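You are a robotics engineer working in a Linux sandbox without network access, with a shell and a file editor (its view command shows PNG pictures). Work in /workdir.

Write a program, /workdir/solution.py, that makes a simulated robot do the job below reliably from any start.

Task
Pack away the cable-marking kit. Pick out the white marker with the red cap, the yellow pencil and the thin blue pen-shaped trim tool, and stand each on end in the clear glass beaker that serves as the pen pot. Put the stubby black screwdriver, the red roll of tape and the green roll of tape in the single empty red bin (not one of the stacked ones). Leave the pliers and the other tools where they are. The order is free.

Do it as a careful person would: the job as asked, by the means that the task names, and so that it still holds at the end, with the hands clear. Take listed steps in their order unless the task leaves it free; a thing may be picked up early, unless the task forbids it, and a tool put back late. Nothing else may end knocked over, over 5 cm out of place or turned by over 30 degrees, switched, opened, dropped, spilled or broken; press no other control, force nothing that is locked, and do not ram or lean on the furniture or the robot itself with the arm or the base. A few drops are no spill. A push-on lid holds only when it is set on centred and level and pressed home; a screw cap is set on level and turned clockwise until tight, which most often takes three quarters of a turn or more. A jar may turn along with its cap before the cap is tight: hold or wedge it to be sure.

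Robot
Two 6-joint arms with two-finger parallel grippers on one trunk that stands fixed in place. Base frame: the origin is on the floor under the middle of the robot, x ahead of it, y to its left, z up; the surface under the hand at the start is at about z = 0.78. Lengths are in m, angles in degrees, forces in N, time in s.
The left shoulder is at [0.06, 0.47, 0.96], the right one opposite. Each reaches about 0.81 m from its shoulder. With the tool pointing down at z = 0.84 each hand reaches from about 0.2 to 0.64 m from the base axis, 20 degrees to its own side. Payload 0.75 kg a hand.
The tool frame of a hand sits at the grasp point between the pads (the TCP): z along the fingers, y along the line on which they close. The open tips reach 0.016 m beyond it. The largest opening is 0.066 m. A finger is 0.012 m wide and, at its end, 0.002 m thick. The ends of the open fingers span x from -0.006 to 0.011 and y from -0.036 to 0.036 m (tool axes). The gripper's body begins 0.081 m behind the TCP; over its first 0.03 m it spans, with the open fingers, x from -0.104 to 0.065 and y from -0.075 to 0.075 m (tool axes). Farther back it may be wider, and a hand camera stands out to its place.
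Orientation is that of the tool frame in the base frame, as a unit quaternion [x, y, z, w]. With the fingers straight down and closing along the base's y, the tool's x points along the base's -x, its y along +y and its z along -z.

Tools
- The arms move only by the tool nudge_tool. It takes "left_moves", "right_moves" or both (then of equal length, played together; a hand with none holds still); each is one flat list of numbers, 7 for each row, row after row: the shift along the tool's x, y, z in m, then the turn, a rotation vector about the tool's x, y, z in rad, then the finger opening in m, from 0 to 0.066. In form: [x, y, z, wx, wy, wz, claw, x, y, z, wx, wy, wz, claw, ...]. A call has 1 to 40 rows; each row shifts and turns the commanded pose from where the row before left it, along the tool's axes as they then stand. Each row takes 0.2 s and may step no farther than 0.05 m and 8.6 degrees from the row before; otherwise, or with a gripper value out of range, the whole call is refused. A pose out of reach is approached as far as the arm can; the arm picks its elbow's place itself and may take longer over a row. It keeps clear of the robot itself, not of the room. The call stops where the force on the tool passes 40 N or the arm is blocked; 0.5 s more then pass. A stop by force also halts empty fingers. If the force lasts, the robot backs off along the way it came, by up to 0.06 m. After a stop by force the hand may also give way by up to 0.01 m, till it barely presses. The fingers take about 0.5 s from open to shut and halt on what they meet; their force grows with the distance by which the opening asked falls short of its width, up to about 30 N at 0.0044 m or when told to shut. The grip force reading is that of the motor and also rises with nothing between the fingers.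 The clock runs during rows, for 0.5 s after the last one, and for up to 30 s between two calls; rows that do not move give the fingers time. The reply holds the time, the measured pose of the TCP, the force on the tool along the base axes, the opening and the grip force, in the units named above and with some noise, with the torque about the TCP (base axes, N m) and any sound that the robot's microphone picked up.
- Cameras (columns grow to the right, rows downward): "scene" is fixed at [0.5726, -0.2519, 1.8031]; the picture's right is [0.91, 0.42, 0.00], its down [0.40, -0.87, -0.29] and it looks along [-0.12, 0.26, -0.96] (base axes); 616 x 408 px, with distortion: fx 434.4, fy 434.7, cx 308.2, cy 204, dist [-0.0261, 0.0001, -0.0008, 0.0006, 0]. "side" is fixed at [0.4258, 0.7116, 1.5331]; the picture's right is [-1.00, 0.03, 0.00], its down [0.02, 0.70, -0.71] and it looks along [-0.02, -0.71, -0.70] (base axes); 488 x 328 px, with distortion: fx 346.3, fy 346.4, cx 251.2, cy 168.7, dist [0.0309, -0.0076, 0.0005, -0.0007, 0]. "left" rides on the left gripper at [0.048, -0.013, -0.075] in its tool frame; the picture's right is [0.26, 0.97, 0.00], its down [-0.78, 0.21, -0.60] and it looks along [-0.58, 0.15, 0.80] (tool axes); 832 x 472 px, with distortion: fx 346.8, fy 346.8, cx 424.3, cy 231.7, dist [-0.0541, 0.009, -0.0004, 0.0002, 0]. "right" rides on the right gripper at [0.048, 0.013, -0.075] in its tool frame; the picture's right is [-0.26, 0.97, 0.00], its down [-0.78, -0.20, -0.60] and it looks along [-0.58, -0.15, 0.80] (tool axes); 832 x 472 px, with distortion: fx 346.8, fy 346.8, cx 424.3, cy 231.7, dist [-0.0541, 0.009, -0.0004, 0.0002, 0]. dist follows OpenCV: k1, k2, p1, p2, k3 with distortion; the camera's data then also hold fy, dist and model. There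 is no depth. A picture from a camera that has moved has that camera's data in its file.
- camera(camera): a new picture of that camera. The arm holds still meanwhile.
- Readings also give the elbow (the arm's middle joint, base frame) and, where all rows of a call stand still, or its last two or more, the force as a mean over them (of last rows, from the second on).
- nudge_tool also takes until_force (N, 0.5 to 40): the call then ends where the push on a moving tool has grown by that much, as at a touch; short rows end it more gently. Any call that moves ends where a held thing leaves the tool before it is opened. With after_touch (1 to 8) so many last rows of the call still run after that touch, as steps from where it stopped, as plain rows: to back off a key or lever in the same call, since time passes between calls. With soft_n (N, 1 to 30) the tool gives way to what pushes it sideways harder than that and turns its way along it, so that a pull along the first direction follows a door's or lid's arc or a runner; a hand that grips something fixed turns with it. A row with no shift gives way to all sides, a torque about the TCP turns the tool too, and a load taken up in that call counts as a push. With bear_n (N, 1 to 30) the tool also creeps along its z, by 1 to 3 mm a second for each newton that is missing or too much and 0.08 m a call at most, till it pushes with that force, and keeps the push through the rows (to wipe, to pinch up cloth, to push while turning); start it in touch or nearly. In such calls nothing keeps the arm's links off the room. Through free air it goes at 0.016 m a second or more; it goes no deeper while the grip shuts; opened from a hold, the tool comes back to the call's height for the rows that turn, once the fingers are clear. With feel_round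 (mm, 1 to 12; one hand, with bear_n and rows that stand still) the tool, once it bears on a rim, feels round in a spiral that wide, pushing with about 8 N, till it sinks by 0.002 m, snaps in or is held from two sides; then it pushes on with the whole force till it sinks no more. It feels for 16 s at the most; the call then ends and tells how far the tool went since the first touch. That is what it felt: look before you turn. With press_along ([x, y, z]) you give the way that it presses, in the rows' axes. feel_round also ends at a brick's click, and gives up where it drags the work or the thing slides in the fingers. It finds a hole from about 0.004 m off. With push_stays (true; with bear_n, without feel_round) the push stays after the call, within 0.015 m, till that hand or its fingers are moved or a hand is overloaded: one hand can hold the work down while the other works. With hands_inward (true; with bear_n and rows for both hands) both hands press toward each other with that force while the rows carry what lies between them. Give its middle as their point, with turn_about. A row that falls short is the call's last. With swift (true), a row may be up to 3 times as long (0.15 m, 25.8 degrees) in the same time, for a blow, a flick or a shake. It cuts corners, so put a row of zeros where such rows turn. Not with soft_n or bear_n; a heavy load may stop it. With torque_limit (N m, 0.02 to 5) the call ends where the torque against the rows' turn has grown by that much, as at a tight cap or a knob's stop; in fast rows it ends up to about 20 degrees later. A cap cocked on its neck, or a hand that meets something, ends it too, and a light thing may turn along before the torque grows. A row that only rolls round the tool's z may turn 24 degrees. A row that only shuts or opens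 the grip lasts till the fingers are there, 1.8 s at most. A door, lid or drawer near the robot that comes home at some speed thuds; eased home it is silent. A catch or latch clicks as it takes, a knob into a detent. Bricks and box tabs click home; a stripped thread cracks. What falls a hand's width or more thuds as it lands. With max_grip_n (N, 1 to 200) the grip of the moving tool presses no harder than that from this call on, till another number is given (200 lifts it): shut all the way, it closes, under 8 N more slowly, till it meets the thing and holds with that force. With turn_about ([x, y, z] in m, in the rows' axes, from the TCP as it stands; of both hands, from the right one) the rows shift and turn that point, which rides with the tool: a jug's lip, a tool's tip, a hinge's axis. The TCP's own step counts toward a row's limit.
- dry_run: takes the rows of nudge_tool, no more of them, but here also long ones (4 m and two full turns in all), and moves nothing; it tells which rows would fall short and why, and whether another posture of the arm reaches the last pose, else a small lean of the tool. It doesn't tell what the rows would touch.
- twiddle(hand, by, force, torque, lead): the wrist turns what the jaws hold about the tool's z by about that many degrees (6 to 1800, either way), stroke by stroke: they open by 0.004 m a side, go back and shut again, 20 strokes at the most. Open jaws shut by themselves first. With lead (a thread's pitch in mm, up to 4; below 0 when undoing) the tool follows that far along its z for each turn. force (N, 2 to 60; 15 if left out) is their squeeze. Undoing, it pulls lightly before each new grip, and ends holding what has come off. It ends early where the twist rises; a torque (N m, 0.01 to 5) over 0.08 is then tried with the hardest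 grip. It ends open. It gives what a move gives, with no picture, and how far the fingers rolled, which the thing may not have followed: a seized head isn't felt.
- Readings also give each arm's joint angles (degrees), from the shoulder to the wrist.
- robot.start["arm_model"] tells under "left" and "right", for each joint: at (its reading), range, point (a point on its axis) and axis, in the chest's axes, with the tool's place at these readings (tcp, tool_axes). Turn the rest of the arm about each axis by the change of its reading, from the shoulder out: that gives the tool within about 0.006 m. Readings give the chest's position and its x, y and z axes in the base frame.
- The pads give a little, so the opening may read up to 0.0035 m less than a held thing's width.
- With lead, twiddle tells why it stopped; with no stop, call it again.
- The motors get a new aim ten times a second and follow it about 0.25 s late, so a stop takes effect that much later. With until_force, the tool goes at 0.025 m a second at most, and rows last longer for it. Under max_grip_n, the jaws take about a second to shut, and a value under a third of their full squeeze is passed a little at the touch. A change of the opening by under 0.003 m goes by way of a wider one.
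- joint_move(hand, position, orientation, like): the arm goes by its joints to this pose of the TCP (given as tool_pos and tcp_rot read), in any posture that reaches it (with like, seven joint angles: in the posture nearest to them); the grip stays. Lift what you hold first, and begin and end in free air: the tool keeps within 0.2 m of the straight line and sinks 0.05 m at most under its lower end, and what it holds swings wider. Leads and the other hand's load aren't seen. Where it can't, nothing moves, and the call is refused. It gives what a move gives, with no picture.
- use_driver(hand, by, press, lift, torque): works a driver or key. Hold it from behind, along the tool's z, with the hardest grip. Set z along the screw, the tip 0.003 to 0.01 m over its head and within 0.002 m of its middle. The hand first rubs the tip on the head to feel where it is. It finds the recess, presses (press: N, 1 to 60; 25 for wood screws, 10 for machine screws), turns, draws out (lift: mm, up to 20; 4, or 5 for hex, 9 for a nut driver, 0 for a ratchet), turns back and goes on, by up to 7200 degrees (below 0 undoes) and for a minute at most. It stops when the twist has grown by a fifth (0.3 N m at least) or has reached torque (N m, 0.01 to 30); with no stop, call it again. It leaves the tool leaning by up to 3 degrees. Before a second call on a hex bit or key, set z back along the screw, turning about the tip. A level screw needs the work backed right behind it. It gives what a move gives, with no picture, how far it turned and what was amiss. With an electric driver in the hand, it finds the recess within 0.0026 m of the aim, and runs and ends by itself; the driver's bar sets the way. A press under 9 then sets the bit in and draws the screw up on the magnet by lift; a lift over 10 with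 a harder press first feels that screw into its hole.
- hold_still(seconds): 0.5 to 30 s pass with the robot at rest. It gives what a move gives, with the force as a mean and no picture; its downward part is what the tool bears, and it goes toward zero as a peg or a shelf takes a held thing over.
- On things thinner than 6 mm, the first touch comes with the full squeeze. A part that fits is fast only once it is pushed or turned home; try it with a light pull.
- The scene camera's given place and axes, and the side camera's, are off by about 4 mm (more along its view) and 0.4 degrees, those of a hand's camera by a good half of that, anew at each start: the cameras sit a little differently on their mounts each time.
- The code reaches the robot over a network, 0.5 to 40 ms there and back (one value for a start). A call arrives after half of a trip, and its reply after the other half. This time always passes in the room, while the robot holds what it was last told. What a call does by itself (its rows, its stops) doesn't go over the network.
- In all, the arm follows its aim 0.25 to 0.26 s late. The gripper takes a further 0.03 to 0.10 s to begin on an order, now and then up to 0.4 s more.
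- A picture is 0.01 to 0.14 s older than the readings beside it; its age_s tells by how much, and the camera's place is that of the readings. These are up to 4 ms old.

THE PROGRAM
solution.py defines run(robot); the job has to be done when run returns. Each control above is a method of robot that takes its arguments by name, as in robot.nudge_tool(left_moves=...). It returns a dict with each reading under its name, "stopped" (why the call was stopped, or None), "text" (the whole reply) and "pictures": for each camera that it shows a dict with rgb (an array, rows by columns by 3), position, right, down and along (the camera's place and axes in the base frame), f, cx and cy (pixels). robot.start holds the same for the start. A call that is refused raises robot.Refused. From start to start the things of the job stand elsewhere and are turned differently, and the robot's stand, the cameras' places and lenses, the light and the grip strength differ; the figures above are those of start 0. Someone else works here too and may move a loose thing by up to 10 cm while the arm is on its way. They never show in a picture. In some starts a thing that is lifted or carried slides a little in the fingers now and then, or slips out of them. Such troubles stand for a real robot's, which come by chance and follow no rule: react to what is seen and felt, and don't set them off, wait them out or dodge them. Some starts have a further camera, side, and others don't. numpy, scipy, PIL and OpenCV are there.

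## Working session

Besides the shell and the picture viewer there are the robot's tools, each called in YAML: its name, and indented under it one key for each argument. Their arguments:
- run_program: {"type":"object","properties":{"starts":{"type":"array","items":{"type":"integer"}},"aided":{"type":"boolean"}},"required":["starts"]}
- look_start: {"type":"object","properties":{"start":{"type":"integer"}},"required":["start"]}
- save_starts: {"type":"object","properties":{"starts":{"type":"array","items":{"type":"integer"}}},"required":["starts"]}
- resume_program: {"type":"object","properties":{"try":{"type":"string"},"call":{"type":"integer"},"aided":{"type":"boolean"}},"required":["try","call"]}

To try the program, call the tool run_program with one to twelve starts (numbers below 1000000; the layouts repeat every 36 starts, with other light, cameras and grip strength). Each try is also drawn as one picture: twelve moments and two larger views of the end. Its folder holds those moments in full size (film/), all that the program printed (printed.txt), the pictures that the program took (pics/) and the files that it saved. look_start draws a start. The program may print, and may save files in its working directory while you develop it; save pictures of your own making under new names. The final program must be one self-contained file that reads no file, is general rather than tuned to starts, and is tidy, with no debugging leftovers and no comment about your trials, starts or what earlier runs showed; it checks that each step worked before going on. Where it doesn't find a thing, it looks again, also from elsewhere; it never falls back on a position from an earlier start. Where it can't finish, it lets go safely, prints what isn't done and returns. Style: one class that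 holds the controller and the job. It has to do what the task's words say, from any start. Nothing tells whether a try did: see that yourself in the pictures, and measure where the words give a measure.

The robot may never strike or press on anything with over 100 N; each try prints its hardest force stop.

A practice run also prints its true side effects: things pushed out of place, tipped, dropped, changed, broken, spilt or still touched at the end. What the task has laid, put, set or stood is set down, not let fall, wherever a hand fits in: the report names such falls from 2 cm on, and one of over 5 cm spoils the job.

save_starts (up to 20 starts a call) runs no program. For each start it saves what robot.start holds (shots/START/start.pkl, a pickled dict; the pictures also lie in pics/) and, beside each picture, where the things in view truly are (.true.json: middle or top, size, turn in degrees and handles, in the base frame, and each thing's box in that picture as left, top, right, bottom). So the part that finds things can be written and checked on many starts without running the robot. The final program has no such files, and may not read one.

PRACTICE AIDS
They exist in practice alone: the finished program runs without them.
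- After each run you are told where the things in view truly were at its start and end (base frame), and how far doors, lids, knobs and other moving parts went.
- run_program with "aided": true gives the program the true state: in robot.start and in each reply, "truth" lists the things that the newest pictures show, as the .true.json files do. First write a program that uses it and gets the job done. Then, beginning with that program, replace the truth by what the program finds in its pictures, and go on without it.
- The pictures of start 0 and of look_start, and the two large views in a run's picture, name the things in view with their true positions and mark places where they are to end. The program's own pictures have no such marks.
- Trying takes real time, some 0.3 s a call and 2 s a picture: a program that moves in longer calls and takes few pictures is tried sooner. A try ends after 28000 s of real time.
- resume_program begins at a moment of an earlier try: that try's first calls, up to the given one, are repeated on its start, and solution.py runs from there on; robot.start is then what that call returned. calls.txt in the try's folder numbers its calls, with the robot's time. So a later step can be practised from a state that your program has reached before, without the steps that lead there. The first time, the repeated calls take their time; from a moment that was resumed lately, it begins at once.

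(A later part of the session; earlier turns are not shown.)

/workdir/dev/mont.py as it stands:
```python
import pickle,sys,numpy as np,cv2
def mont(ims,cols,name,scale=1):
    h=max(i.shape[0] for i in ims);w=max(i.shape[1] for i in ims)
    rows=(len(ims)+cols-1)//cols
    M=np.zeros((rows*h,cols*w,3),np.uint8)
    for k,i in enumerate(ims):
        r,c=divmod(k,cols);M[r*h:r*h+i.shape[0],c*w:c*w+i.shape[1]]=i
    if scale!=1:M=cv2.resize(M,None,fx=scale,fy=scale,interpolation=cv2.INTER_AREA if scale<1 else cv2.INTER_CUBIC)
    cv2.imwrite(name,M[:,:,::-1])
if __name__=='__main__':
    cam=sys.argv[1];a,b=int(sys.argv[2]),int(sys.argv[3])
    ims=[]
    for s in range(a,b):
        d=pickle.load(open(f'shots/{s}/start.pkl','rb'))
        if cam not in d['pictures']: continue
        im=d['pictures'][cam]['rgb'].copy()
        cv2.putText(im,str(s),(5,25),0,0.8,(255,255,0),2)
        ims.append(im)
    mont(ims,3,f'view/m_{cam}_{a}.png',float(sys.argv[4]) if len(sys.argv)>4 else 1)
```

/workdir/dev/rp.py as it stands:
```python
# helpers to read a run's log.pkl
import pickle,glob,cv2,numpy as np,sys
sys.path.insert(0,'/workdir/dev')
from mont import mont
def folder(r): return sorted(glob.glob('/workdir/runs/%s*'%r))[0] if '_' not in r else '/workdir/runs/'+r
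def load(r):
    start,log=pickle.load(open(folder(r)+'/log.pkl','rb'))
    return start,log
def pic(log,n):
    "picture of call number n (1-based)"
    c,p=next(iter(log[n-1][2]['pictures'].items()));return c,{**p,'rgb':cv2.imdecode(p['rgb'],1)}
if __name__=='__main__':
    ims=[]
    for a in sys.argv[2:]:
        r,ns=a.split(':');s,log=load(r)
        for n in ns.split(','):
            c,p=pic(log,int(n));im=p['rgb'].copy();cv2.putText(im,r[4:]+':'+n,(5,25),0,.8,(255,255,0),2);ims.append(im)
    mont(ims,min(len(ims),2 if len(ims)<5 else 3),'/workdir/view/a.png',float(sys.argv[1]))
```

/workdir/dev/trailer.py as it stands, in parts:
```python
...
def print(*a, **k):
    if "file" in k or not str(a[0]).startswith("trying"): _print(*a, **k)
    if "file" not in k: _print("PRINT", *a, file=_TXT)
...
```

run_program:
  starts: [10,11,12,13,14,15,16,17,18,19,20,21]
  aided: true

```text
start 10: the program ran to its end; ended at 489 s after 181 calls; force stops 0; side effects: none; picture: runs/010_start10/film.png
truly, at the start (base frame, m): marker pen middle [0.47, 0.322, 0.789], turned -40.0 degrees; lab beaker middle [0.548, -0.027, 0.827], turned -71.0 degrees; pencil middle [0.32, 0.203, 0.783], turned 125.0 degrees; trim tool middle [0.346, 0.117, 0.783], turned -96.0 degrees; stubby screwdriver middle [0.335, -0.359, 0.796], turned -38.0 degrees; stacking parts bin middle [0.384, -0.084, 0.82], turned -7.0 degrees; insulating tape middle [0.563, -0.322, 0.789], turned 164.0 degrees; insulating tape middle [0.708, 0.194, 0.789], turned 31.0 degrees
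truly, at the end (base frame, m): marker pen middle [0.545, -0.042, 0.85], turned 111.0 degrees; lab beaker middle [0.548, -0.027, 0.827], turned -71.0 degrees; pencil middle [0.563, -0.039, 0.841], turned 11.0 degrees; trim tool middle [0.556, -0.04, 0.84], turned -109.0 degrees; stubby screwdriver middle [0.38, -0.087, 0.825], turned -102.0 degrees; stacking parts bin middle [0.382, -0.094, 0.82], turned -5.0 degrees; insulating tape middle [0.374, -0.137, 0.802], turned 167.0 degrees; insulating tape middle [0.389, -0.079, 0.792], turned -65.0 degrees; black test probe middle [0.48, -0.694, 0.79], turned -87.0 degrees
truly, parts that move: spray button slides from 0 (shut) to 6 (open) mm: -0 at the start, -0 to -0 on the way, -0 at the end

start 11: the program ran to its end; ended at 478 s after 180 calls; force stops 0; side effects: none; picture: runs/010_start11/film.png
truly, at the start (base frame, m): marker pen middle [0.52, 0.296, 0.789], turned 75.0 degrees; lab beaker middle [0.614, 0.047, 0.827], turned 165.0 degrees; pencil middle [0.414, 0.287, 0.783], turned 98.0 degrees; trim tool middle [0.501, 0.072, 0.783], turned -129.0 degrees; stubby screwdriver middle [0.495, -0.244, 0.796], turned -171.0 degrees; stacking parts bin middle [0.399, -0.052, 0.82], turned 91.0 degrees; insulating tape middle [0.565, -0.373, 0.789], turned -1.0 degrees; insulating tape middle [0.663, 0.196, 0.789], turned 64.0 degrees
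truly, at the end (base frame, m): marker pen middle [0.614, 0.031, 0.851], turned -14.0 degrees; lab beaker middle [0.614, 0.047, 0.827], turned 165.0 degrees; pencil middle [0.619, 0.048, 0.837], turned 30.0 degrees; trim tool middle [0.628, 0.044, 0.84], turned 72.0 degrees; stubby screwdriver middle [0.408, -0.046, 0.817], turned -177.0 degrees; stacking parts bin middle [0.399, -0.052, 0.82], turned 91.0 degrees; insulating tape middle [0.446, -0.048, 0.792], turned 61.0 degrees; insulating tape middle [0.368, -0.052, 0.792], turned 61.0 degrees
truly, parts that move: spray button slides from 0 (shut) to 6 (open) mm: -0 at the start, -0 to -0 on the way, -0 at the end

start 12: the program ran to its end; ended at 481 s after 164 calls; force stops 0; side effects: none; picture: runs/010_start12/film.png
truly, at the start (base frame, m): marker pen middle [0.424, 0.182, 0.789], turned 7.0 degrees; lab beaker middle [0.549, 0.12, 0.827], turned 4.0 degrees; pencil middle [0.403, 0.082, 0.783], turned -77.0 degrees; trim tool middle [0.43, -0.006, 0.783], turned 87.0 degrees; stubby screwdriver middle [0.337, -0.353, 0.796], turned 156.0 degrees; stacking parts bin middle [0.496, -0.149, 0.82], turned 114.0 degrees; insulating tape middle [0.462, -0.378, 0.789], turned -44.0 degrees; insulating tape middle [0.646, 0.149, 0.789], turned -90.0 degrees; nine volt battery middle [0.66, -0.22, 0.804], turned -102.0 degrees; power resistor middle [0.64, -0.35, 0.785], turned -75.0 degrees; blackened fuse middle [0.62, -0.45, 0.783], turned 10.0 degrees
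truly, at the end (base frame, m): marker pen middle [0.56, 0.113, 0.849], turned 90.0 degrees; lab beaker middle [0.548, 0.118, 0.827], turned 4.0 degrees; pencil middle [0.558, 0.102, 0.841], turned 165.0 degrees; trim tool middle [0.545, 0.116, 0.837], turned 174.0 degrees; stubby screwdriver middle [0.5, -0.164, 0.838], turned 3.0 degrees; stacking parts bin middle [0.496, -0.149, 0.82], turned 114.0 degrees; insulating tape middle [0.472, -0.165, 0.811], turned 50.0 degrees; insulating tape middle [0.472, -0.163, 0.792], turned -78.0 degrees
truly, parts that move: spray button slides from 0 (shut) to 6 (open) mm: -0 at the start, -0 to -0 on the way, -0 at the end

start 13: the program ran to its end; ended at 645 s after 234 calls; force stops 0; side effects: none; picture: runs/010_start13/film.png
truly, at the start (base frame, m): marker pen middle [0.442, 0.11, 0.789], turned -71.0 degrees; lab beaker middle [0.548, 0.078, 0.827], turned 28.0 degrees; pencil middle [0.335, 0.085, 0.783], turned 120.0 degrees; trim tool middle [0.512, -0.029, 0.783], turned -56.0 degrees; stubby screwdriver middle [0.443, -0.354, 0.796], turned -48.0 degrees; stacking parts bin middle [0.384, -0.191, 0.82], turned 3.0 degrees; insulating tape middle [0.503, -0.148, 0.789], turned -147.0 degrees; insulating tape middle [0.664, 0.199, 0.789], turned -81.0 degrees; nine volt battery middle [0.66, -0.17, 0.804], turned -102.0 degrees; power resistor middle [0.64, -0.3, 0.785], turned -75.0 degrees
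truly, at the end (base frame, m): marker pen middle [0.56, 0.065, 0.849], turned -171.0 degrees; lab beaker middle [0.548, 0.077, 0.827], turned 27.0 degrees; pencil middle [0.554, 0.076, 0.837], turned 129.0 degrees; trim tool middle [0.555, 0.087, 0.839], turned 122.0 degrees; stubby screwdriver middle [0.386, -0.192, 0.819], turned 95.0 degrees; stacking parts bin middle [0.384, -0.189, 0.82], turned 2.0 degrees; insulating tape middle [0.388, -0.219, 0.792], turned 152.0 degrees; insulating tape middle [0.381, -0.151, 0.792], turned -108.0 degrees; black test probe middle [0.48, -0.694, 0.79], turned -87.0 degrees
truly, parts that move: spray button slides from 0 (shut) to 6 (open) mm: -0 at the start, -0 to -0 on the way, -0 at the end

start 14: the program ran to its end; ended at 491 s after 177 calls; force stops 0; side effects: none; picture: runs/010_start14/film.png
truly, at the start (base frame, m): marker pen middle [0.394, 0.285, 0.789], turned -17.0 degrees; lab beaker middle [0.418, 0.09, 0.827], turned 177.0 degrees; pencil middle [0.321, 0.157, 0.783], turned 164.0 degrees; trim tool middle [0.27, 0.015, 0.783], turned -49.0 degrees; stubby screwdriver middle [0.478, -0.334, 0.796], turned 144.0 degrees; stacking parts bin middle [0.501, -0.08, 0.82], turned 2.0 degrees; insulating tape middle [0.42, -0.234, 0.789], turned -175.0 degrees; insulating tape middle [0.697, 0.2, 0.789], turned 36.0 degrees; nine volt battery middle [0.61, -0.17, 0.804], turned -102.0 degrees; power resistor middle [0.59, -0.3, 0.785], turned -75.0 degrees; blackened fuse middle [0.57, -0.4, 0.783], turned 10.0 degrees
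truly, at the end (base frame, m): marker pen middle [0.43, 0.091, 0.849], turned 133.0 degrees; lab beaker middle [0.418, 0.089, 0.827], turned 178.0 degrees; pencil middle [0.43, 0.08, 0.841], turned 19.0 degrees; trim tool middle [0.419, 0.078, 0.839], turned -154.0 degrees; stubby screwdriver middle [0.507, -0.149, 0.849], turned -88.0 degrees; stacking parts bin middle [0.505, -0.108, 0.82], turned -2.0 degrees; insulating tape middle [0.498, -0.136, 0.811], turned 168.0 degrees; insulating tape middle [0.497, -0.131, 0.792], turned -31.0 degrees; black test probe middle [0.43, -0.694, 0.79], turned -87.0 degrees; red test probe middle [0.43, -0.722, 0.79], turned -87.0 degrees; blackened fuse middle [0.57, -0.4, 0.783], turned 10.0 degrees
truly, parts that move: spray button slides from 0 (shut) to 6 (open) mm: -0 at the start, -0 to -0 on the way, -0 at the end

start 15: the program ran to its end; ended at 376 s after 137 calls; force stops 0; side effects: none; picture: runs/010_start15/film.png
truly, at the start (base frame, m): marker pen middle [0.394, 0.283, 0.789], turned -140.0 degrees; lab beaker middle [0.473, 0.063, 0.827], turned 167.0 degrees; pencil middle [0.291, 0.137, 0.783], turned -74.0 degrees; trim tool middle [0.329, -0.001, 0.783], turned -115.0 degrees; stubby screwdriver middle [0.291, -0.309, 0.796], turned 117.0 degrees; stacking parts bin middle [0.397, -0.098, 0.82], turned -91.0 degrees; insulating tape middle [0.474, -0.262, 0.789], turned -134.0 degrees; insulating tape middle [0.609, 0.178, 0.789], turned -100.0 degrees; nine volt battery middle [0.61, -0.17, 0.804], turned -102.0 degrees; power resistor middle [0.59, -0.3, 0.785], turned -75.0 degrees; pliers middle [0.673, 0.078, 0.788], turned 18.0 degrees
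truly, at the end (base frame, m): marker pen middle [0.494, 0.062, 0.851], turned -115.0 degrees; lab beaker middle [0.476, 0.062, 0.827], turned 170.0 degrees; pencil middle [0.463, 0.049, 0.842], turned 130.0 degrees; trim tool middle [0.476, 0.057, 0.837], turned -16.0 degrees; stubby screwdriver middle [0.394, -0.099, 0.819], turned -178.0 degrees; stacking parts bin middle [0.397, -0.098, 0.82], turned -91.0 degrees; insulating tape middle [0.424, -0.101, 0.792], turned -86.0 degrees; insulating tape middle [0.357, -0.102, 0.792], turned 144.0 degrees; black test probe middle [0.43, -0.694, 0.79], turned -87.0 degrees; red test probe middle [0.43, -0.721, 0.79], turned -87.0 degrees; blackened fuse middle [0.57, -0.4, 0.783], turned 10.0 degrees; glass fuse middle [0.58, -0.5, 0.783], turned -20.0 degrees
truly, parts that move: spray button slides from 0 (shut) to 6 (open) mm: -0 at the start, -0 to -0 on the way, -0 at the end

start 16: the program ran to its end; ended at 501 s after 178 calls; force stops 0; side effects: none; picture: runs/010_start16/film.png
truly, at the start (base frame, m): marker pen middle [0.535, 0.312, 0.789], turned 123.0 degrees; lab beaker middle [0.463, 0.086, 0.827], turned -148.0 degrees; pencil middle [0.413, 0.261, 0.783], turned 175.0 degrees; trim tool middle [0.334, 0.078, 0.783], turned 20.0 degrees; stubby screwdriver middle [0.37, -0.328, 0.796], turned 89.0 degrees; stacking parts bin middle [0.367, -0.133, 0.82], turned -137.0 degrees; insulating tape middle [0.532, -0.345, 0.789], turned 27.0 degrees; insulating tape middle [0.614, 0.18, 0.789], turned -166.0 degrees
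truly, at the end (base frame, m): marker pen middle [0.447, 0.102, 0.851], turned -1.0 degrees; lab beaker middle [0.462, 0.087, 0.827], turned -148.0 degrees; pencil middle [0.46, 0.071, 0.84], turned 150.0 degrees; trim tool middle [0.456, 0.084, 0.837], turned 137.0 degrees; stubby screwdriver middle [0.357, -0.113, 0.819], turned -50.0 degrees; stacking parts bin middle [0.368, -0.132, 0.82], turned -137.0 degrees; insulating tape middle [0.385, -0.147, 0.792], turned 61.0 degrees; insulating tape middle [0.34, -0.094, 0.792], turned 117.0 degrees; black test probe middle [0.48, -0.694, 0.79], turned -87.0 degrees
truly, parts that move: spray button slides from 0 (shut) to 6 (open) mm: -0 at the start, -0 to -0 on the way, -0 at the end
not done: the marker is not in the beaker

start 17: the program ran to its end; ended at 415 s after 148 calls; force stops 0; side effects: none; picture: runs/010_start17/film.png
truly, at the start (base frame, m): marker pen middle [0.533, 0.244, 0.789], turned 97.0 degrees; lab beaker middle [0.504, 0.076, 0.827], turned 123.0 degrees; pencil middle [0.406, 0.264, 0.783], turned -121.0 degrees; trim tool middle [0.371, 0.166, 0.783], turned -84.0 degrees; stubby screwdriver middle [0.401, -0.297, 0.796], turned -42.0 degrees; stacking parts bin middle [0.432, -0.071, 0.82], turned -93.0 degrees; insulating tape middle [0.518, -0.309, 0.789], turned 137.0 degrees; insulating tape middle [0.606, 0.239, 0.789], turned -24.0 degrees
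truly, at the end (base frame, m): marker pen middle [0.502, 0.059, 0.851], turned 152.0 degrees; lab beaker middle [0.504, 0.076, 0.827], turned 124.0 degrees; pencil middle [0.52, 0.071, 0.841], turned -130.0 degrees; trim tool middle [0.509, 0.068, 0.838], turned -128.0 degrees; stubby screwdriver middle [0.424, -0.07, 0.819], turned -3.0 degrees; stacking parts bin middle [0.432, -0.071, 0.82], turned -93.0 degrees; insulating tape middle [0.468, -0.074, 0.792], turned 180.0 degrees; insulating tape middle [0.399, -0.074, 0.792], turned -174.0 degrees; black test probe middle [0.48, -0.644, 0.79], turned -87.0 degrees; red test probe middle [0.48, -0.672, 0.79], turned -87.0 degrees
truly, parts that move: spray button slides from 0 (shut) to 6 (open) mm: -0 at the start, -0 to -0 on the way, -0 at the end

start 18: the program ran to its end; ended at 608 s after 232 calls; force stops 0; side effects: none; picture: runs/010_start18/film.png
truly, at the start (base frame, m): marker pen middle [0.533, 0.322, 0.789], turned -101.0 degrees; lab beaker middle [0.551, 0.069, 0.827], turned -100.0 degrees; pencil middle [0.435, 0.085, 0.783], turned -10.0 degrees; trim tool middle [0.336, 0.102, 0.783], turned 68.0 degrees; stubby screwdriver middle [0.427, -0.366, 0.796], turned -53.0 degrees; stacking parts bin middle [0.401, -0.191, 0.82], turned 21.0 degrees; insulating tape middle [0.552, -0.297, 0.789], turned -131.0 degrees; insulating tape middle [0.66, 0.202, 0.789], turned 115.0 degrees
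truly, at the end (base frame, m): marker pen middle [0.568, 0.067, 0.851], turned 126.0 degrees; lab beaker middle [0.551, 0.069, 0.827], turned -100.0 degrees; pencil middle [0.556, 0.045, 0.842], turned -13.0 degrees; trim tool middle [0.559, 0.057, 0.84], turned -10.0 degrees; stubby screwdriver middle [0.427, -0.366, 0.796], turned -53.0 degrees; stacking parts bin middle [0.407, -0.208, 0.82], turned 23.0 degrees; insulating tape middle [0.415, -0.232, 0.792], turned -100.0 degrees; insulating tape middle [0.394, -0.173, 0.792], turned -51.0 degrees; black test probe middle [0.48, -0.694, 0.79], turned -87.0 degrees; red test probe middle [0.48, -0.721, 0.79], turned -87.0 degrees
truly, parts that move: spray button slides from 0 (shut) to 6 (open) mm: -0 at the start, -0 to -0 on the way, -0 at the end
not done: the screwdriver is not in the bin

start 19: the program ran to its end; ended at 426 s after 152 calls; force stops 0; side effects: none; picture: runs/010_start19/film.png
truly, at the start (base frame, m): marker pen middle [0.492, 0.29, 0.789], turned -106.0 degrees; lab beaker middle [0.466, 0.048, 0.827], turned -150.0 degrees; pencil middle [0.342, 0.148, 0.783], turned 11.0 degrees; trim tool middle [0.352, 0.011, 0.783], turned 22.0 degrees; stubby screwdriver middle [0.344, -0.389, 0.796], turned 106.0 degrees; stacking parts bin middle [0.335, -0.167, 0.82], turned 147.0 degrees; insulating tape middle [0.481, -0.376, 0.789], turned 18.0 degrees; insulating tape middle [0.684, 0.141, 0.789], turned -40.0 degrees; nine volt battery middle [0.61, -0.22, 0.804], turned -102.0 degrees; power resistor middle [0.59, -0.35, 0.785], turned -75.0 degrees; cross screwdriver middle [0.68, -0.09, 0.795], turned -28.0 degrees
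truly, at the end (base frame, m): marker pen middle [0.444, 0.047, 0.851], turned -71.0 degrees; lab beaker middle [0.466, 0.048, 0.827], turned -150.0 degrees; pencil middle [0.473, 0.037, 0.838], turned 160.0 degrees; trim tool middle [0.461, 0.044, 0.837], turned 165.0 degrees; stubby screwdriver middle [0.337, -0.169, 0.819], turned 59.0 degrees; stacking parts bin middle [0.335, -0.167, 0.82], turned 147.0 degrees; insulating tape middle [0.323, -0.19, 0.792], turned -14.0 degrees; insulating tape middle [0.363, -0.129, 0.792], turned -106.0 degrees; blackened fuse middle [0.57, -0.45, 0.783], turned 10.0 degrees; black test probe middle [0.43, -0.744, 0.79], turned -87.0 degrees
truly, parts that move: spray button slides from 0 (shut) to 6 (open) mm: -0 at the start, -0 to -0 on the way, -0 at the end

start 20: the program ran to its end; ended at 454 s after 174 calls; force stops 0; side effects: none; picture: runs/010_start20/film.png
truly, at the start (base frame, m): marker pen middle [0.334, 0.334, 0.789], turned -165.0 degrees; lab beaker middle [0.462, 0.174, 0.827], turned 66.0 degrees; pencil middle [0.306, 0.213, 0.783], turned -107.0 degrees; trim tool middle [0.284, 0.164, 0.783], turned 90.0 degrees; stubby screwdriver middle [0.282, -0.219, 0.796], turned -39.0 degrees; stacking parts bin middle [0.358, -0.022, 0.82], turned -157.0 degrees; insulating tape middle [0.45, -0.276, 0.789], turned -5.0 degrees; insulating tape middle [0.566, 0.238, 0.789], turned 63.0 degrees; pliers middle [0.673, 0.128, 0.788], turned 18.0 degrees; nine volt battery middle [0.61, -0.12, 0.804], turned -102.0 degrees
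truly, at the end (base frame, m): marker pen middle [0.481, 0.17, 0.852], turned -135.0 degrees; lab beaker middle [0.462, 0.174, 0.827], turned 66.0 degrees; pencil middle [0.475, 0.18, 0.84], turned -124.0 degrees; trim tool middle [0.465, 0.18, 0.837], turned -68.0 degrees; stubby screwdriver middle [0.355, -0.021, 0.819], turned 117.0 degrees; stacking parts bin middle [0.358, -0.022, 0.82], turned -157.0 degrees; insulating tape middle [0.367, -0.045, 0.792], turned 18.0 degrees; insulating tape middle [0.339, 0.021, 0.792], turned -111.0 degrees; black test probe middle [0.43, -0.644, 0.79], turned -87.0 degrees; red test probe middle [0.43, -0.671, 0.79], turned -87.0 degrees
truly, parts that move: spray button slides from 0 (shut) to 6 (open) mm: -0 at the start, -0 to -0 on the way, -0 at the end

start 21: the program ran to its end; ended at 526 s after 187 calls; force stops 0; side effects: none; picture: runs/010_start21/film.png
truly, at the start (base frame, m): marker pen middle [0.536, 0.231, 0.789], turned -60.0 degrees; lab beaker middle [0.593, -0.06, 0.827], turned 112.0 degrees; pencil middle [0.378, 0.098, 0.783], turned -30.0 degrees; trim tool middle [0.464, -0.01, 0.783], turned -128.0 degrees; stubby screwdriver middle [0.369, -0.392, 0.796], turned 80.0 degrees; stacking parts bin middle [0.448, -0.165, 0.82], turned -1.0 degrees; insulating tape middle [0.567, -0.339, 0.789], turned -96.0 degrees; insulating tape middle [0.617, 0.12, 0.789], turned 4.0 degrees
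truly, at the end (base frame, m): marker pen middle [0.595, -0.08, 0.845], turned -55.0 degrees; lab beaker middle [0.569, -0.033, 0.827], turned 96.0 degrees; pencil middle [0.572, -0.033, 0.837], turned -159.0 degrees; trim tool middle [0.58, -0.035, 0.839], turned -91.0 degrees; stubby screwdriver middle [0.39, -0.295, 0.816], turned -94.0 degrees; stacking parts bin middle [0.388, -0.255, 0.82], turned 1.0 degrees; insulating tape middle [0.392, -0.28, 0.792], turned -101.0 degrees; insulating tape middle [0.393, -0.219, 0.792], turned 134.0 degrees
not done: the marker is not in the beaker
```

```bash
cd /workdir; for s in $(seq 10 21); do echo "$s: $(grep -h 'PRINT trying\|^SEARCH\|Traceback' runs/010_start$s/log.txt | sed 's/PRINT trying again: //' | cut -c1-60 | tr '\n' ';')"; done; cat /tmp/plan_all | cut -c1-170
```

```text
10: the screwdriver is not where it was;the screwdriver is not where it was;the screwdriver is not where it was;
11: SEARCH t=412 n=157 marker;
12: the screwdriver is not where it was;
13: stopped in row 7 (left hand): the held thing left the tool; ;SEARCH t=94 n=28 green tape;SEARCH t=236 n=83 red tape;the screwdriver is not where it was;the screwdriver is not where it was;the screwdriver is not where it was;stopped in row 7 (left hand): the held thing left the tool; ;SEARCH t=420 n=151 pencil;the screwdriver is not where it was;the screwdriver is not where it was;
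14: the green tape is not where it was;the pencil is not between the fingers;
15: 
16: SEARCH t=189 n=69 red tape;SEARCH t=444 n=155 marker;
17: the green tape is not where it was;
18: the green tape is not between the fingers;SEARCH t=92 n=28 green tape;the screwdriver is not where it was;the screwdriver is not where it was;the screwdriver is not where it was;the pencil is not between the fingers;SEARCH t=393 n=145 pencil;the screwdriver is not where it was;the screwdriver is not where it was;the screwdriver is not where it was;the screwdriver is not where it was;the screwdriver is not where it was;
19: 
20: the screwdriver is not where it was;the trim tool is not where it was;stopped in row 1 (left hand): the held thing left the tool; ;SEARCH t=340 n=132 pencil;
21: the bin is not where it was;SEARCH t=465 n=164 marker;
 3|grL 1+3 w15 v-36^0 f13|reR 0+1 w15 v34^0 f8|scR>T 2+0 w34 |scR 1+1 w6 v35^1 f3|trL 0+1 w7 f4|peL 0+1 w7 f5|maL 0+2 w18 f3 [] 78s
 4|grL 2+4 w15 v41^0 f16|reR 0+0 w15 v-50^0 f3|scR 1+1 w6 v-51^1 f3|trL 1+1 w7 f8|peL 0+1 w7 f10|maL 0+3 w18 f8 [] 37s
 5|grL>T 1+0 w15 |grR 0+0 w15 v-49^0 f2|reR 0+0 w15 v22^0 f2|scR 1+1 w6 v22^1 f3|trR 0+1 w7 f9|peL 0+1 w7 f7|maL 1+4 w20 f8 [] 172s
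 6|grL>T 1+0 w15 |grR 0+0 w15 v-49^0 f2|reR 0+0 w15 v22^0 f2|scR 1+1 w6 v-50^1 f3|trL 0+1 w7 f9|peL 0+1 w7 f10|maL 0+2 w18 f8 [] 231s
 7|grL 1+4 w15 v-49^0 f10|reR 0+0 w15 v20^0 f2|scR 0+4 w34 v21^1 f10|trL 0+1 w7 f9|peL 0+1 w7 f10|maL 0+2 w18 f4 [] 171s
 8|grL 4+5 w15 v44^0 f17|reR 1+4 w15 v-29^0 f15|scR>T 3+0 w34 |scR 1+2 w6 v-29^1 f4|trL 1+1 w7 f5|peL 0+1 w7 f6|maL 1+2 w20 f6 [] 250s
 9|grL 2+2 w15 v30^0 f6|reR 1+1 w15 v-52^0 f3|scR 1+1 w6 v30^1 f3|trL 0+0 w7 f5|peL 0+0 w7 f6|maL 0+2 w18 f3 [] 112s
10|grL 5+3 w62 v31^0 f11|reR 1+0 w15 v-52^0 f4|scR 0+4 w34 v-52^1 f10|trL 0+1 w7 f9|peL 0+1 w7 f10|maL 0+2 w20 f6 [] 132s
11|grL 2+1 w15 v31^0 f4|reR 1+0 w15 v-51^0 f4|scR 1+1 w6 v-52^1 f3|trL 1+1 w7 f7|peL 0+1 w7 f5|maL 0+2 w18 f5 [] 71s
12|grL>T 4+0 w15 |grR 0+0 w15 v-49^0 f3|reR 0+0 w15 v22^0 f2|scR 1+3 w34 v22^1 f7|trL 0+1 w7 f4|peL 0+1 w7 f10|maL 0+3 w18 f7 [] 134s
13|grL>T 2+0 w15 |grR 0+0 w15 v-50^0 f3|reR 0+0 w15 v37^0 f3|scR 1+1 w6 v-51^1 f3|trR 1+1 w7 f7|peL 0+1 w7 f5|maL 0+3 w18 f3 [] 68s
14|grL>T 5+0 w62 |grR 1+0 w15 v-51^0 f3|reR 1+1 w15 v34^0 f5|scR 0+5 w34 v-54^1 f11|trL 0+1 w7 f8|peL 1+0 w7 f5|maL 0+2 w20 f5 [] 52s
15|grL 1+4 w15 v-44^0 f11|reR 0+0 w15 v26^0 f3|scR 0+4 w34 v26^1 f10|trL 1+1 w7 f6|peL 0+1 w7 f5|maL 0+3 w18 f13 [] 39s
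16|grL>T 1+2 w15 |grR 0+0 w15 v-49^0 f2|reR 0+0 w15 v22^0 f2|scR 0+4 w34 v21^1 f10|trL 0+1 w7 f4|peL 0+1 w7 f5|maL 0+3 w18 f7 [] 66s
17|grL 1+4 w15 v-39^0 f12|reR 1+0 w15 v31^0 f5|scR 0+5 w34 v-39^1 f10|trL 0+1 w7 f8|peL 0+0 w7 f6|maL 0+2 w18 f6 [] 38s
18|grL>T 2+0 w15 |grR 1+0 w15 v-50^0 f3|reR 0+0 w15 v36^0 f2|scR 1+1 w6 v-51^1 f3|trL 0+1 w7 f5|peL 0+1 w7 f5|maL 0+4 w18 f8 [] 38s
19|grL>T 4+1 w62 |grR 0+0 w15 v-49^0 f2|reR 0+0 w15 v22^0 f2|scR 0+4 w34 v22^1 f10|trL 0+1 w7 f4|peL 0+1 w7 f7|maL 1+2 w20 f3 [] 55s
20|grL 1+0 w15 v-51^0 f3|reR 0+0 w15 v22^0 f2|scR 0+4 w34 v22^1 f10|trL 0+0 w7 f4|peL 0+1 w7 f9|maL 0+2 w18 f6 [] 28s
21|grL 2+5 w15 v44^0 f18|reR 0+0 w15 v-50^0 f3|scR 1+1 w6 v45^1 f3|trL 1+2 w7 f8|peL 0+1 w7 f10|maL 0+3 w18 f7 [] 36s
22|grL 1+4 w15 v-35^0 f13|reR 1+0 w15 v34^0 f5|scR 0+5 w34 v-34^1 f10|trL 0+0 w7 f5|peL 0+0 w7 f6|maL 0+2 w18 f4 [] 49s
23|grL>T 2+0 w15 |grR 1+2 w15 v24^0 f7|reR 1+2 w15 v25^1 f10|scR 0+5 w34 v26^2 f5|trL 1+0 w7 f3|peL 0+1 w7 f5|maL 0+4 w18 f9 [] 73s
24|grL 2+2 w15 v36^0 f5|reR 1+0 w15 v-50^0 f4|scL 1+4 w34 v44^1 f7|trL 0+0 w7 f4|peL 0+0 w7 f5|maL 1+2 w18 f3 [] 44s
```

```bash
cd /workdir && sed -n '/PICK.*marker/,$p' runs/010_start21/log.txt | cut -c1-160 | head -75
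```

```text
PICK t=391 n=142 marker left > beaker
   glide 143 l to [506.1 279.2 876. ] off [ 0.1 -0.3  1.8] 0.4 deg Fz 0.6 w 0.0661 
   grain 144 False 0.86 shift [0.7 0.4 0.3] 0.2s
   table marker 1 0.012 False 0.97 sh 0.75 [529.6 235.6 789. ] yaw -61 err [-6  5  0] tilt 0 0.2s
   glide 145 l to [505.2 279.2 821. ] off [ 0.7 -0.9  0.8] 0.4 deg Fz 5.6 w 0.038 
   grain 146 False 0.81 shift [ 0.2  0.8 -0.3] 0.2s
   table marker 1 0.012 True 0.97 sh 0.80 [529.4 235.9 789. ] yaw -61 err [-7  5  0] tilt 0 0.2s
   glide 147 l to [505.1 279.6 799. ] off [ 1.7 -0.8  1.2] 0.4 deg Fz 5.7 w 0.038 
   grip 148 l 0.0 -> 0.0157 32.9 F [-0.1, -0.3, 7.1]
   glide 149 l to [505.1 279.6 876. ] off [ 1.2  0.  -1. ] 0.1 deg Fz -9.1 w 0.0157 HOLD err [-6  6  0] tilt 0
PUT t=423 n=149 left beaker
  release beaker 3.9 [-0.822 -0.    -0.016 -0.01   0.011] 1.4s
   glide 151 l to [ 562.8  -44.4 1025.6] off [-1.5 -1.4  1.1] 0.8 deg Fz 2.1 w 0.0157 HOLD err [-7  2  4] tilt 90
   glide 152 r to [ 527.4 -199.6 1033.4] off [ 1.4  0.  -0.5] 0.1 deg Fz -8.7 w 0.0659 
   grain 153 False 0.84 shift [ 0.3 -0.5  0.6] 0.3s
   held red 0.98 sh 0.99 [1.5 2. ] swing 0.4 [0.]
   table beaker 2 0.012 False 0.81 sh 0.83 [586.7 -57.2 780. ] yaw 0 err [ -6   3 -47] tilt 0 0.1s
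  release beaker 3.7 [-0.822 -0.    -0.016 -0.01   0.011] 1.7s
   glide 155 l to [ 560.6  -43.5 1019. ] off [-0.3 -1.1  2. ] 0.7 deg Fz 6.8 w 0.0157 HOLD err [-6  0  2] tilt 91
   glide 156 l to [560.6 -43.5 934. ] off [ 0.2 -0.2  4.3] 0.4 deg Fz 5.8 w 0.0156 HOLD err [-24  19  -5] tilt 123
   glide 157 l to [560.6 -43.5 912. ] off [-0.6 -1.4  2.8] 0.4 deg Fz 8.0 w 0.0156 HOLD err [-25  18  -6] tilt 123
   grip 158 l 0.026999999999999996 -> 0.0263 0.1 F [-12.1, 10.3, 6.7]
   glide 159 l to [ 560.6  -43.5 1027. ] off [ 0.5 -0.8 -3.8] 0.4 deg Fz -9.3 w 0.0263 
CONFIRM t=451 n=159 marker
   grain 161 False 0.82 shift [0.7 0.5 0.6] 0.4s
   table beaker 2 0.012 False 0.34 sh 0.85 [577.8 -59.3 780. ] yaw 0 err [  9 -26 -47] tilt 0 0.0s
   table beaker 2 0.13 False 0.76 sh 0.74 [563.5 -29.7 780. ] yaw 0 err [ -5   3 -47] tilt 0 0.1s
   home marker 2 0.32 sh 0.79 [577.5 -38.3 849.2] yaw 87 err [-18  42   4] tilt 112 0.3s
   home pencil 2 0.80 sh 0.70 [566.7 -32.  834.7] yaw -48 err [-5  1 -2] tilt 61 0.2s
   home trim tool 2 0.88 sh 0.69 [568.6 -46.6 840.3] yaw 140 err [-11 -12   1] tilt 65 0.3s
TAKE_STOCK t=458 n=162 
   table bin 1 0.012 True 0.71 sh 0.96 [ 383.  -257.5  780. ] yaw 180 err [ -5  -2 -40] tilt 0 0.1s
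   table bin 1 0.13 True 0.71 sh 0.96 [ 383.  -257.5  780. ] yaw 180 err [ -5  -2 -40] tilt 0 0.1s
   table beaker 1 0.012 False 0.84 sh 0.84 [564.3 -29.5 780. ] yaw 0 err [ -5   3 -47] tilt 0 0.0s
SEARCH t=465 n=164 marker
   table marker 1 0.55 0.50 sh 0.32 [832.6  49.6 789. ] yaw -156 err [238 130 -56] tilt 112 0.2s
   glide 165 r to [468.2 -89.4 934.1] off [ 0.8 -0.6 -0.5] 0.3 deg Fz -2.2 w 0.0659 
   grain 166 False 0.80 shift [-0.5  1.   0.1] 0.2s
   table marker 2 0.55 0.49 sh 1.00 [737.8 -16.  789. ] yaw 49 err [143  64 -56] tilt 112 0.4s
   home marker 2 0.28 sh 0.66 [565.4 -42.9 849.3] yaw 117 err [-30  37   4] tilt 112 0.2s
   glide 168 r to [ 512.8  -74.8 1046.5] off [ 1.3  0.5 -0.6] 0.1 deg Fz -8.6 w 0.0659 
   grain 169 False 0.85 shift [ 0.8 -0.7 -0.3] 0.6s
   table marker 3 0.55 0.46 sh 1.00 [ 816.8 -328.4  789. ] yaw 20 err [ 222 -248  -56] tilt 112 0.7s
   home marker 2 0.28 sh 0.66 [565.4 -42.9 849.3] yaw 117 err [-30  37   4] tilt 112 0.2s
   grain 172 False 0.86 shift [-0.3 -0.8  1.2] 0.3s
   grain 173 False 0.87 shift [-0.5 -0.2  0.6] 0.3s
   grain 175 False 0.75 shift [ 0.3 -1.1  0.3] 0.2s
   grain 176 False 0.80 shift [-0.8  0.7  1. ] 0.2s
   grain 178 False 0.81 shift [ 0.  -1.1  0.8] 0.3s
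   grain 179 False 0.83 shift [-0.1  0.2 -0.6] 0.2s
   grain 182 False 0.82 shift [-0.2  0.2  0.7] 0.2s
   grain 183 False 0.88 shift [ 0.2 -0.  -0.3] 0.3s
   grain 185 False 0.88 shift [ 0.5 -0.1  1.2] 0.2s
   grain 186 False 0.86 shift [-0.4 -0.1 -0.7] 0.2s
   table marker 13 0.55 0.56 sh 0.45 [ 313.5 -310.3  789. ] yaw -89 err [-281 -230  -56] tilt 112 5.1s
   home marker 2 0.28 sh 0.66 [565.4 -42.9 849.3] yaw 117 err [-30  37   4] tilt 112 0.3s
PRINT not done: the marker is not in the beaker
left [ 1.2  0.3 -0.3 -4.3 -3.8 -7.9] [-19.8  -0.7   0.4   1.1  -2.1  -0.5] [ 0.1 -0.   0. ]
right [-0.2  0.1  0.   0.6  2.  -0.9] [ 0.9  1.4  2.6  0.5  2.1 -1. ] [ 0.1  0.2 -0. ]
END t=526 cpu=195
```

```bash
cd /workdir && python3 dev/rp.py 0.62 010_start21:153,161,166,169 010_start16:154,157 2>&1 | tail -1; grep -A6 "CONFIRM.*marker" runs/010_start16/log.txt runs/010_start11/log.txt | cut -c15-140;  grep -h "HOLD" runs/010_start*/log.txt | wc -l; python3 - <<'EOF'
import re,glob,numpy as np
# changes of the hold during each carry
for f in sorted(glob.glob('/workdir/runs/010*/log.txt')):
    o=[]
    for blk in re.split(r'\n(?=PICK)',open(f).read())[1:]:
        H=re.findall(r'glide (\d+).*HOLD err \[(.*?)\] tilt (\d+)',blk)
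        if not H:continue
        e=np.array([h[1].split() for h in H],float);d=np.linalg.norm(np.diff(e,axis=0),axis=1) if len(e)>1 else [0]
        if max(d)>6.5:o.append(' '.join(blk.split()[3:5])+' '+' '.join('%s:%s/%s'%(h[0],','.join(h[1].split()),h[2]) for h in H))
    print(f[-15:-8],*o,sep='\n    ')
EOF
```

```text
StopIteration
16/log.txt:CONFIRM t=430 n=150 marker
16/log.txt-   grain 152 False 0.85 shift [-0.5 -0.2 -0.5] 0.1s
16/log.txt-   table beaker 2 0.012 False 0.69 sh 0.80 [446.5  73.  780. ] yaw 0 err [-16 -14 -47] tilt 0 0.0s
16/log.txt-   table beaker 2 0.13 False 0.69 sh 0.80 [446.5  73.  780. ] yaw 0 err [-16 -14 -47] tilt 0 0.1s
16/log.txt-   home marker 2 0.50 sh 1.00 [432.5  91.  853.8] yaw -44 err [-14 -11   3] tilt 90 0.5s
16/log.txt-   home pencil 2 0.88 sh 0.30 [436.9  69.8 837.4] yaw 31 err [-23  -1  -3] tilt 68 0.4s
16/log.txt-   home trim tool 2 0.24 sh 0.30 [438.7  78.1 835.4] yaw -149 err [-17  -6  -2] tilt 59 0.4s

11/log.txt:CONFIRM t=398 n=152 marker
11/log.txt-   grain 154 False 0.88 shift [-0.3 -0.1 -0.1] 0.2s
11/log.txt-   table beaker 2 0.012 False 0.71 sh 0.68 [609.5  49.8 780. ] yaw 0 err [ -4   3 -47] tilt 0 0.1s
11/log.txt-   table beaker 2 0.13 False 0.71 sh 0.68 [609.5  49.8 780. ] yaw 0 err [ -4   3 -47] tilt 0 0.1s
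11/log.txt-   home marker 2 0.55 sh 0.59 [611.7  35.5 850.1] yaw -74 err [-2  5 -1] tilt 101 0.2s
11/log.txt-   home pencil 2 0.70 sh 0.49 [620.8  54.3 836.1] yaw -44 err [ 2  6 -1] tilt 58 0.2s
11/log.txt-   home trim tool 2 0.29 sh 0.37 [620.7  47.1 838.1] yaw -15 err [-7  3 -2] tilt 66 0.2s
405
start10
    pencil left 125:-6,-6,0/1 126:2,3,-8/80 130:2,3,-11/80 131:1,3,-11/80 132:2,3,-11/80
start11
    pencil left 102:-8,3,0/1 103:-4,4,-7/81 107:-4,3,-11/81 108:-4,4,-11/81 109:-5,3,-10/81
    marker left 123:-3,4,2/40 124:-4,2,1/84 129:33,16,-62/80 130:33,16,-61/80 131:33,16,-62/80 132:33,16,-62/80
start12
    screwdriver right 85:-7,0,0/2 87:-15,-5,1/1 90:-14,-6,0/2 91:-15,-5,1/2 92:-13,-6,0/2
    pencil left 127:-9,1,-1/0 128:-12,-5,6/75 132:-12,-2,0/77 133:-12,-3,0/77 134:-12,-3,0/77
start13
    trim tool 122:-5,-2,0/0 124:-13,-7,-9/80 128:-15,-8,-12/81 129:-15,-8,-11/81 130:-15,-8,-12/81
    pencil left 158:-21,-16,-1/120 160:-13,-6,-14/95 164:-13,-5,-12/95 165:-12,-5,-13/94 166:-12,-5,-13/95
    screwdriver right 221:-13,-7,0/1 222:-7,-12,-1/6 225:-6,-11,0/6 226:-7,-12,0/6 227:-8,-12,0/6
start14
    screwdriver right 88:8,-20,0/1 89:1,-4,1/2 92:2,-3,0/5 93:2,-3,-2/4 94:3,-5,-10/12
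    pencil left 142:1,-23,22/37 143:-14,7,-9/104 147:2,-12,-11/76 148:3,-11,-12/75 149:2,-10,-12/75
start15
    pencil left 102:4,4,0/1 103:1,3,3/78 107:6,13,-3/76 108:6,12,-4/76 109:6,13,-3/76
start16
start17
    pencil left 113:2,-2,0/0 114:0,-1,3/82 118:0,-1,-5/84 119:0,-1,-5/83 120:-1,-2,-4/84
start18
    trim tool 117:2,4,0/1 118:7,6,-8/81 122:9,2,-14/82 123:10,3,-14/82 124:11,3,-15/82
start19
    trim tool 96:-11,6,1/0 97:-10,3,3/70 101:-8,8,-1/70 102:-7,8,-1/70 103:-7,9,-1/70
    marker left 138:-10,3,0/2 139:-7,4,1/87 143:-10,11,-7/86 144:-10,11,-7/86 145:-10,10,-6/86
start20
    trim tool 103:-8,-4,1/0 104:7,-3,10/68 108:7,-4,8/68 109:7,-4,8/68 110:7,-4,8/68
    marker left 160:5,-6,0/2 161:4,-6,1/82 165:-4,-14,5/81 166:-5,-15,5/80 167:-4,-15,5/81
start21
    screwdriver right 87:-7,-1,1/0 88:-7,7,0/1 91:-6,6,0/0 92:-5,5,-5/9 93:-5,4,-9/17
    trim tool 107:-3,1,1/9 108:-5,3,6/81 112:-6,3,-3/81 113:-5,2,-2/80 114:-5,4,-2/80
    pencil left 128:-3,7,-1/2 129:2,5,9/87 133:-5,2,0/88 134:-5,2,0/88 135:-6,2,-1/88
    marker left 149:-6,6,0/0 151:-7,2,4/90 155:-6,0,2/91 156:-24,19,-5/123 157:-25,18,-6/123
```

View /workdir/view/a.png

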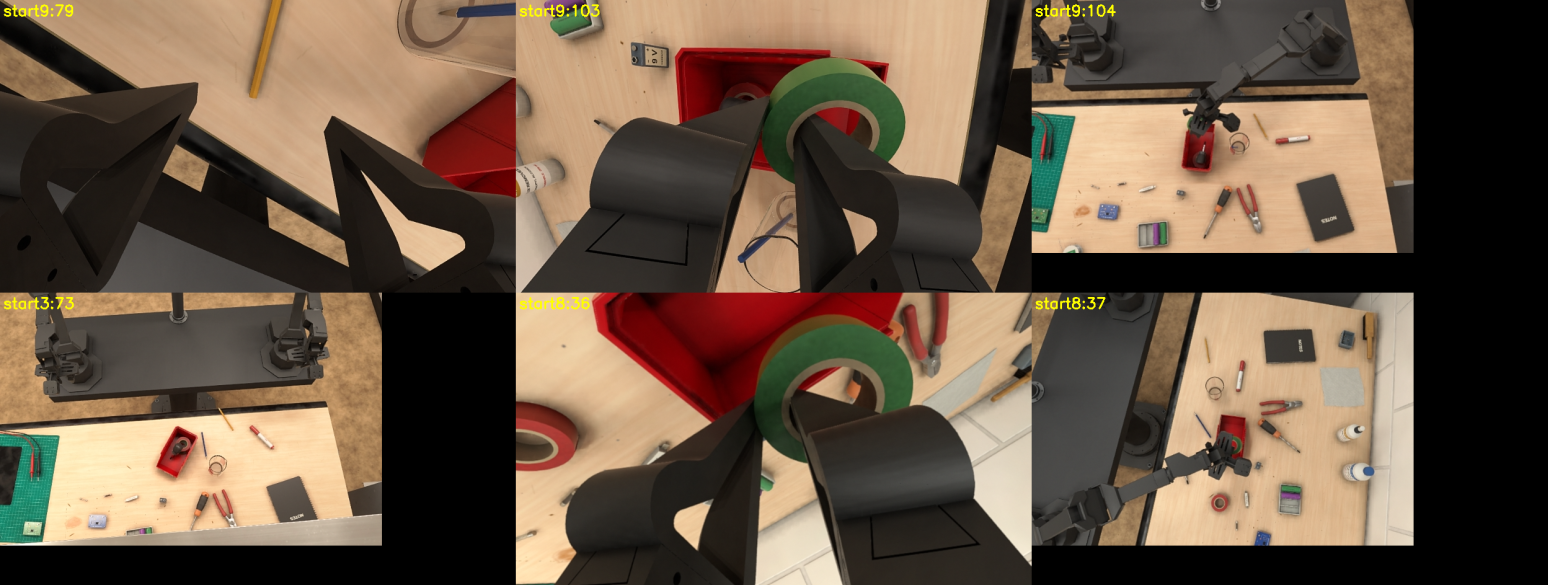

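```bash
cd /workdir && python3 - <<'EOF'
s=open('dev/rp.py').read()
s=s.replace('''    c,p=next(iter''','''    while log[n-1][0]!='camera':n+=1
    c,p=next(iter''').replace("if __name__=='__main__':\n","if __name__=='__main__':\n    import os;os.system('rm -f /workdir/view/a.png')\n")
open('dev/rp.py','w').write(s)
EOF
for s in $(seq 10 21); do echo "$s $(grep -m2 'table bin' runs/010_start$s/log.txt | awk '{for(i=1;i<=NF;i++){if($i=="sh")printf "%s ",$(i-1);if($i=="yaw")printf "yaw %s | ",$(i+1)}}')"; done | tr '\n' ';'; echo; grep -h "table screwdriver 1 0.012" runs/010_start{10,13,18}/log.txt | grep -v "False 0.9" | cut -c1-110 | head -14; sed -n '/PICK.*marker/,/TAKE/p' runs/010_start11/log.txt | head -30 | tail -21 | cut -c1-140; grep -n -B3 -m1 "screwdriver is not" runs/010_start{10,13,18}/log.txt | grep grain
```

```text
10 0.89 yaw -6 | 0.83 yaw 174 | ;11 0.83 yaw 91 | 0.86 yaw 92 | ;12 0.94 yaw 114 | 0.94 yaw 114 | ;13 0.93 yaw 3 | 0.85 yaw -177 | ;14 0.93 yaw 3 | 0.78 yaw -178 | ;15 0.92 yaw -92 | 0.93 yaw -92 | ;16 0.93 yaw -137 | 0.93 yaw -136 | ;17 0.95 yaw -94 | 0.94 yaw -94 | ;18 0.93 yaw 22 | 0.82 yaw -157 | ;19 0.92 yaw 148 | 0.91 yaw 147 | ;20 0.94 yaw -157 | 0.80 yaw -157 | ;21 0.92 yaw -1 | 0.80 yaw 179 | ;
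   table screwdriver 1 0.012 False 0.89 sh 0.64 [ 320.5 -338.   796.5] yaw -37 err [6 5 0] tilt 0 0.2s
   table screwdriver 1 0.012 False 0.86 sh 0.97 [ 328.  -353.5  796.5] yaw 131 err [-24  25   0] tilt 0 0.2s
   table screwdriver 1 0.012 False 0.82 sh 0.74 [ 330.8 -351.2  796.5] yaw 156 err [-28  18   0] tilt 0 0.1s
   table screwdriver 1 0.012 False 0.89 sh 0.65 [ 321.2 -337.8  796.5] yaw -37 err [7 6 0] tilt 0 0.1s
   table screwdriver 1 0.012 False 0.81 sh 0.74 [ 330.5 -353.5  796.5] yaw 143 err [-25  21   0] tilt 0 0.2s
   table screwdriver 1 0.012 False 0.89 sh 0.65 [ 321.2 -337.8  796.5] yaw -37 err [7 6 0] tilt 0 0.1s
   table screwdriver 1 0.012 False 0.89 sh 0.65 [ 320.8 -338.   796.5] yaw -37 err [7 6 0] tilt 0 0.1s
   table screwdriver 1 0.012 False 0.88 sh 0.83 [ 318.2 -343.3  796.5] yaw -39 err [4 0 0] tilt 0 0.1s
   table screwdriver 1 0.012 True 0.86 sh 0.81 [ 317.5 -343.5  796.5] yaw -36 err [4 0 0] tilt 0 0.1s
   table screwdriver 1 0.012 False 0.78 sh 0.39 [ 427.3 -345.7  796.5] yaw 174 err [-42  11   0] tilt 0 0.2s
   table screwdriver 1 0.012 False 0.70 sh 1.00 [ 413.  -337.7  796.5] yaw -44 err [-11  -2   0] tilt 0 0.1s
   table screwdriver 1 0.012 True 0.62 sh 0.41 [ 419.7 -343.5  796.5] yaw -50 err [-7 -9  0] tilt 0 0.1s
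   table screwdriver 1 0.012 False 0.70 sh 1.00 [ 422.  -348.   796.5] yaw 118 err [-33  29   0] tilt 0 0.2s
   table screwdriver 1 0.012 False 0.81 sh 0.41 [ 426.  -349.5  796.5] yaw 80 err [-12  30   0] tilt 0 0.1s
   glide 123 l to [537.3 205.3 876. ] off [ 0.1  0.6 -0.7] 0.2 deg Fz -9.9 w 0.0157 HOLD err [-3  4  2] tilt 40
PUT t=310 n=123 left beaker
  release beaker 2.0 [-0.659  0.139 -0.006 -0.017  0.007] 2.3s
   glide 124 l to [ 601.3   36.  1024.1] off [-0.8  1.  -1.5] 0.4 deg Fz 3.9 w 0.0157 HOLD err [-4  2  1] tilt 84
   glide 125 r to [ 526.  -105.6 1017.4] off [-0.4 -0.2 -0.6] 0.2 deg Fz -6.9 w 0.0659 
   grain 126 False 0.79 shift [-1.  -0.5  0.1] 0.5s
   held red 0.70 sh 0.65 [-4.5  8.8] swing -81.7 [0.]
   table beaker 2 0.012 False 0.75 sh 0.87 [609.5  49.5 780. ] yaw 0 err [ -4   2 -47] tilt 0 0.1s
  release beaker 619.2 [-0.989 -0.224  0.006 -0.016  0.01 ] 1.1s
  release table 735.7 [ 0.455  0.252  0.11  -0.26 ] 0.3s
   glide 129 l to [392.3 243.9 881.3] off [-1.7 -0.7 -0.4] 0.6 deg Fz 5.6 w 0.0156 HOLD err [ 33  16 -62] tilt 80
   glide 130 l to [392.3 243.9 873.3] off [-0.4  0.   0.2] 0.3 deg Fz 6.6 w 0.0156 HOLD err [ 33  16 -61] tilt 80
   glide 131 l to [392.3 243.9 843.3] off [-0.8 -0.4  0.3] 0.3 deg Fz 7.7 w 0.0156 HOLD err [ 33  16 -62] tilt 80
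   glide 132 l to [392.3 243.9 821.3] off [ 0.3 -0.5  0.3] 0.2 deg Fz 8.3 w 0.0156 HOLD err [ 33  16 -62] tilt 80
   grip 133 l 0.038 -> 0.0377 0.2 F [-3.2, 3.8, 4.1]
   glide 134 l to [392.3 243.9 881.3] off [-0.   1.1  0.4] 0.4 deg Fz -10.4 w 0.0377 
TAKE_STOCK t=344 n=134 
PICK t=352 n=136 marker left > beaker
   glide 137 l to [531.5 252.6 876. ] off [-0.2  2.   0.6] 0.2 deg Fz -0.1 w 0.0655 
   grain 138 False 0.79 shift [-0.4 -0.5  0.8] 0.4s
   table marker 1 0.012 False 0.97 sh 0.76 [482.2 257.9 789. ] yaw -7 err [-1  3  1] tilt 162 0.3s
runs/010_start10/log.txt-129-   grain 72 False 0.81 shift [ 0.2  1.  -0.6] 0.3s
runs/010_start13/log.txt-158-   grain 88 False 0.79 shift [-0.8 -3.   5.7] 0.8s
runs/010_start18/log.txt-152-   grain 85 False 0.88 shift [-0.3 -0.   0.5] 0.2s
```

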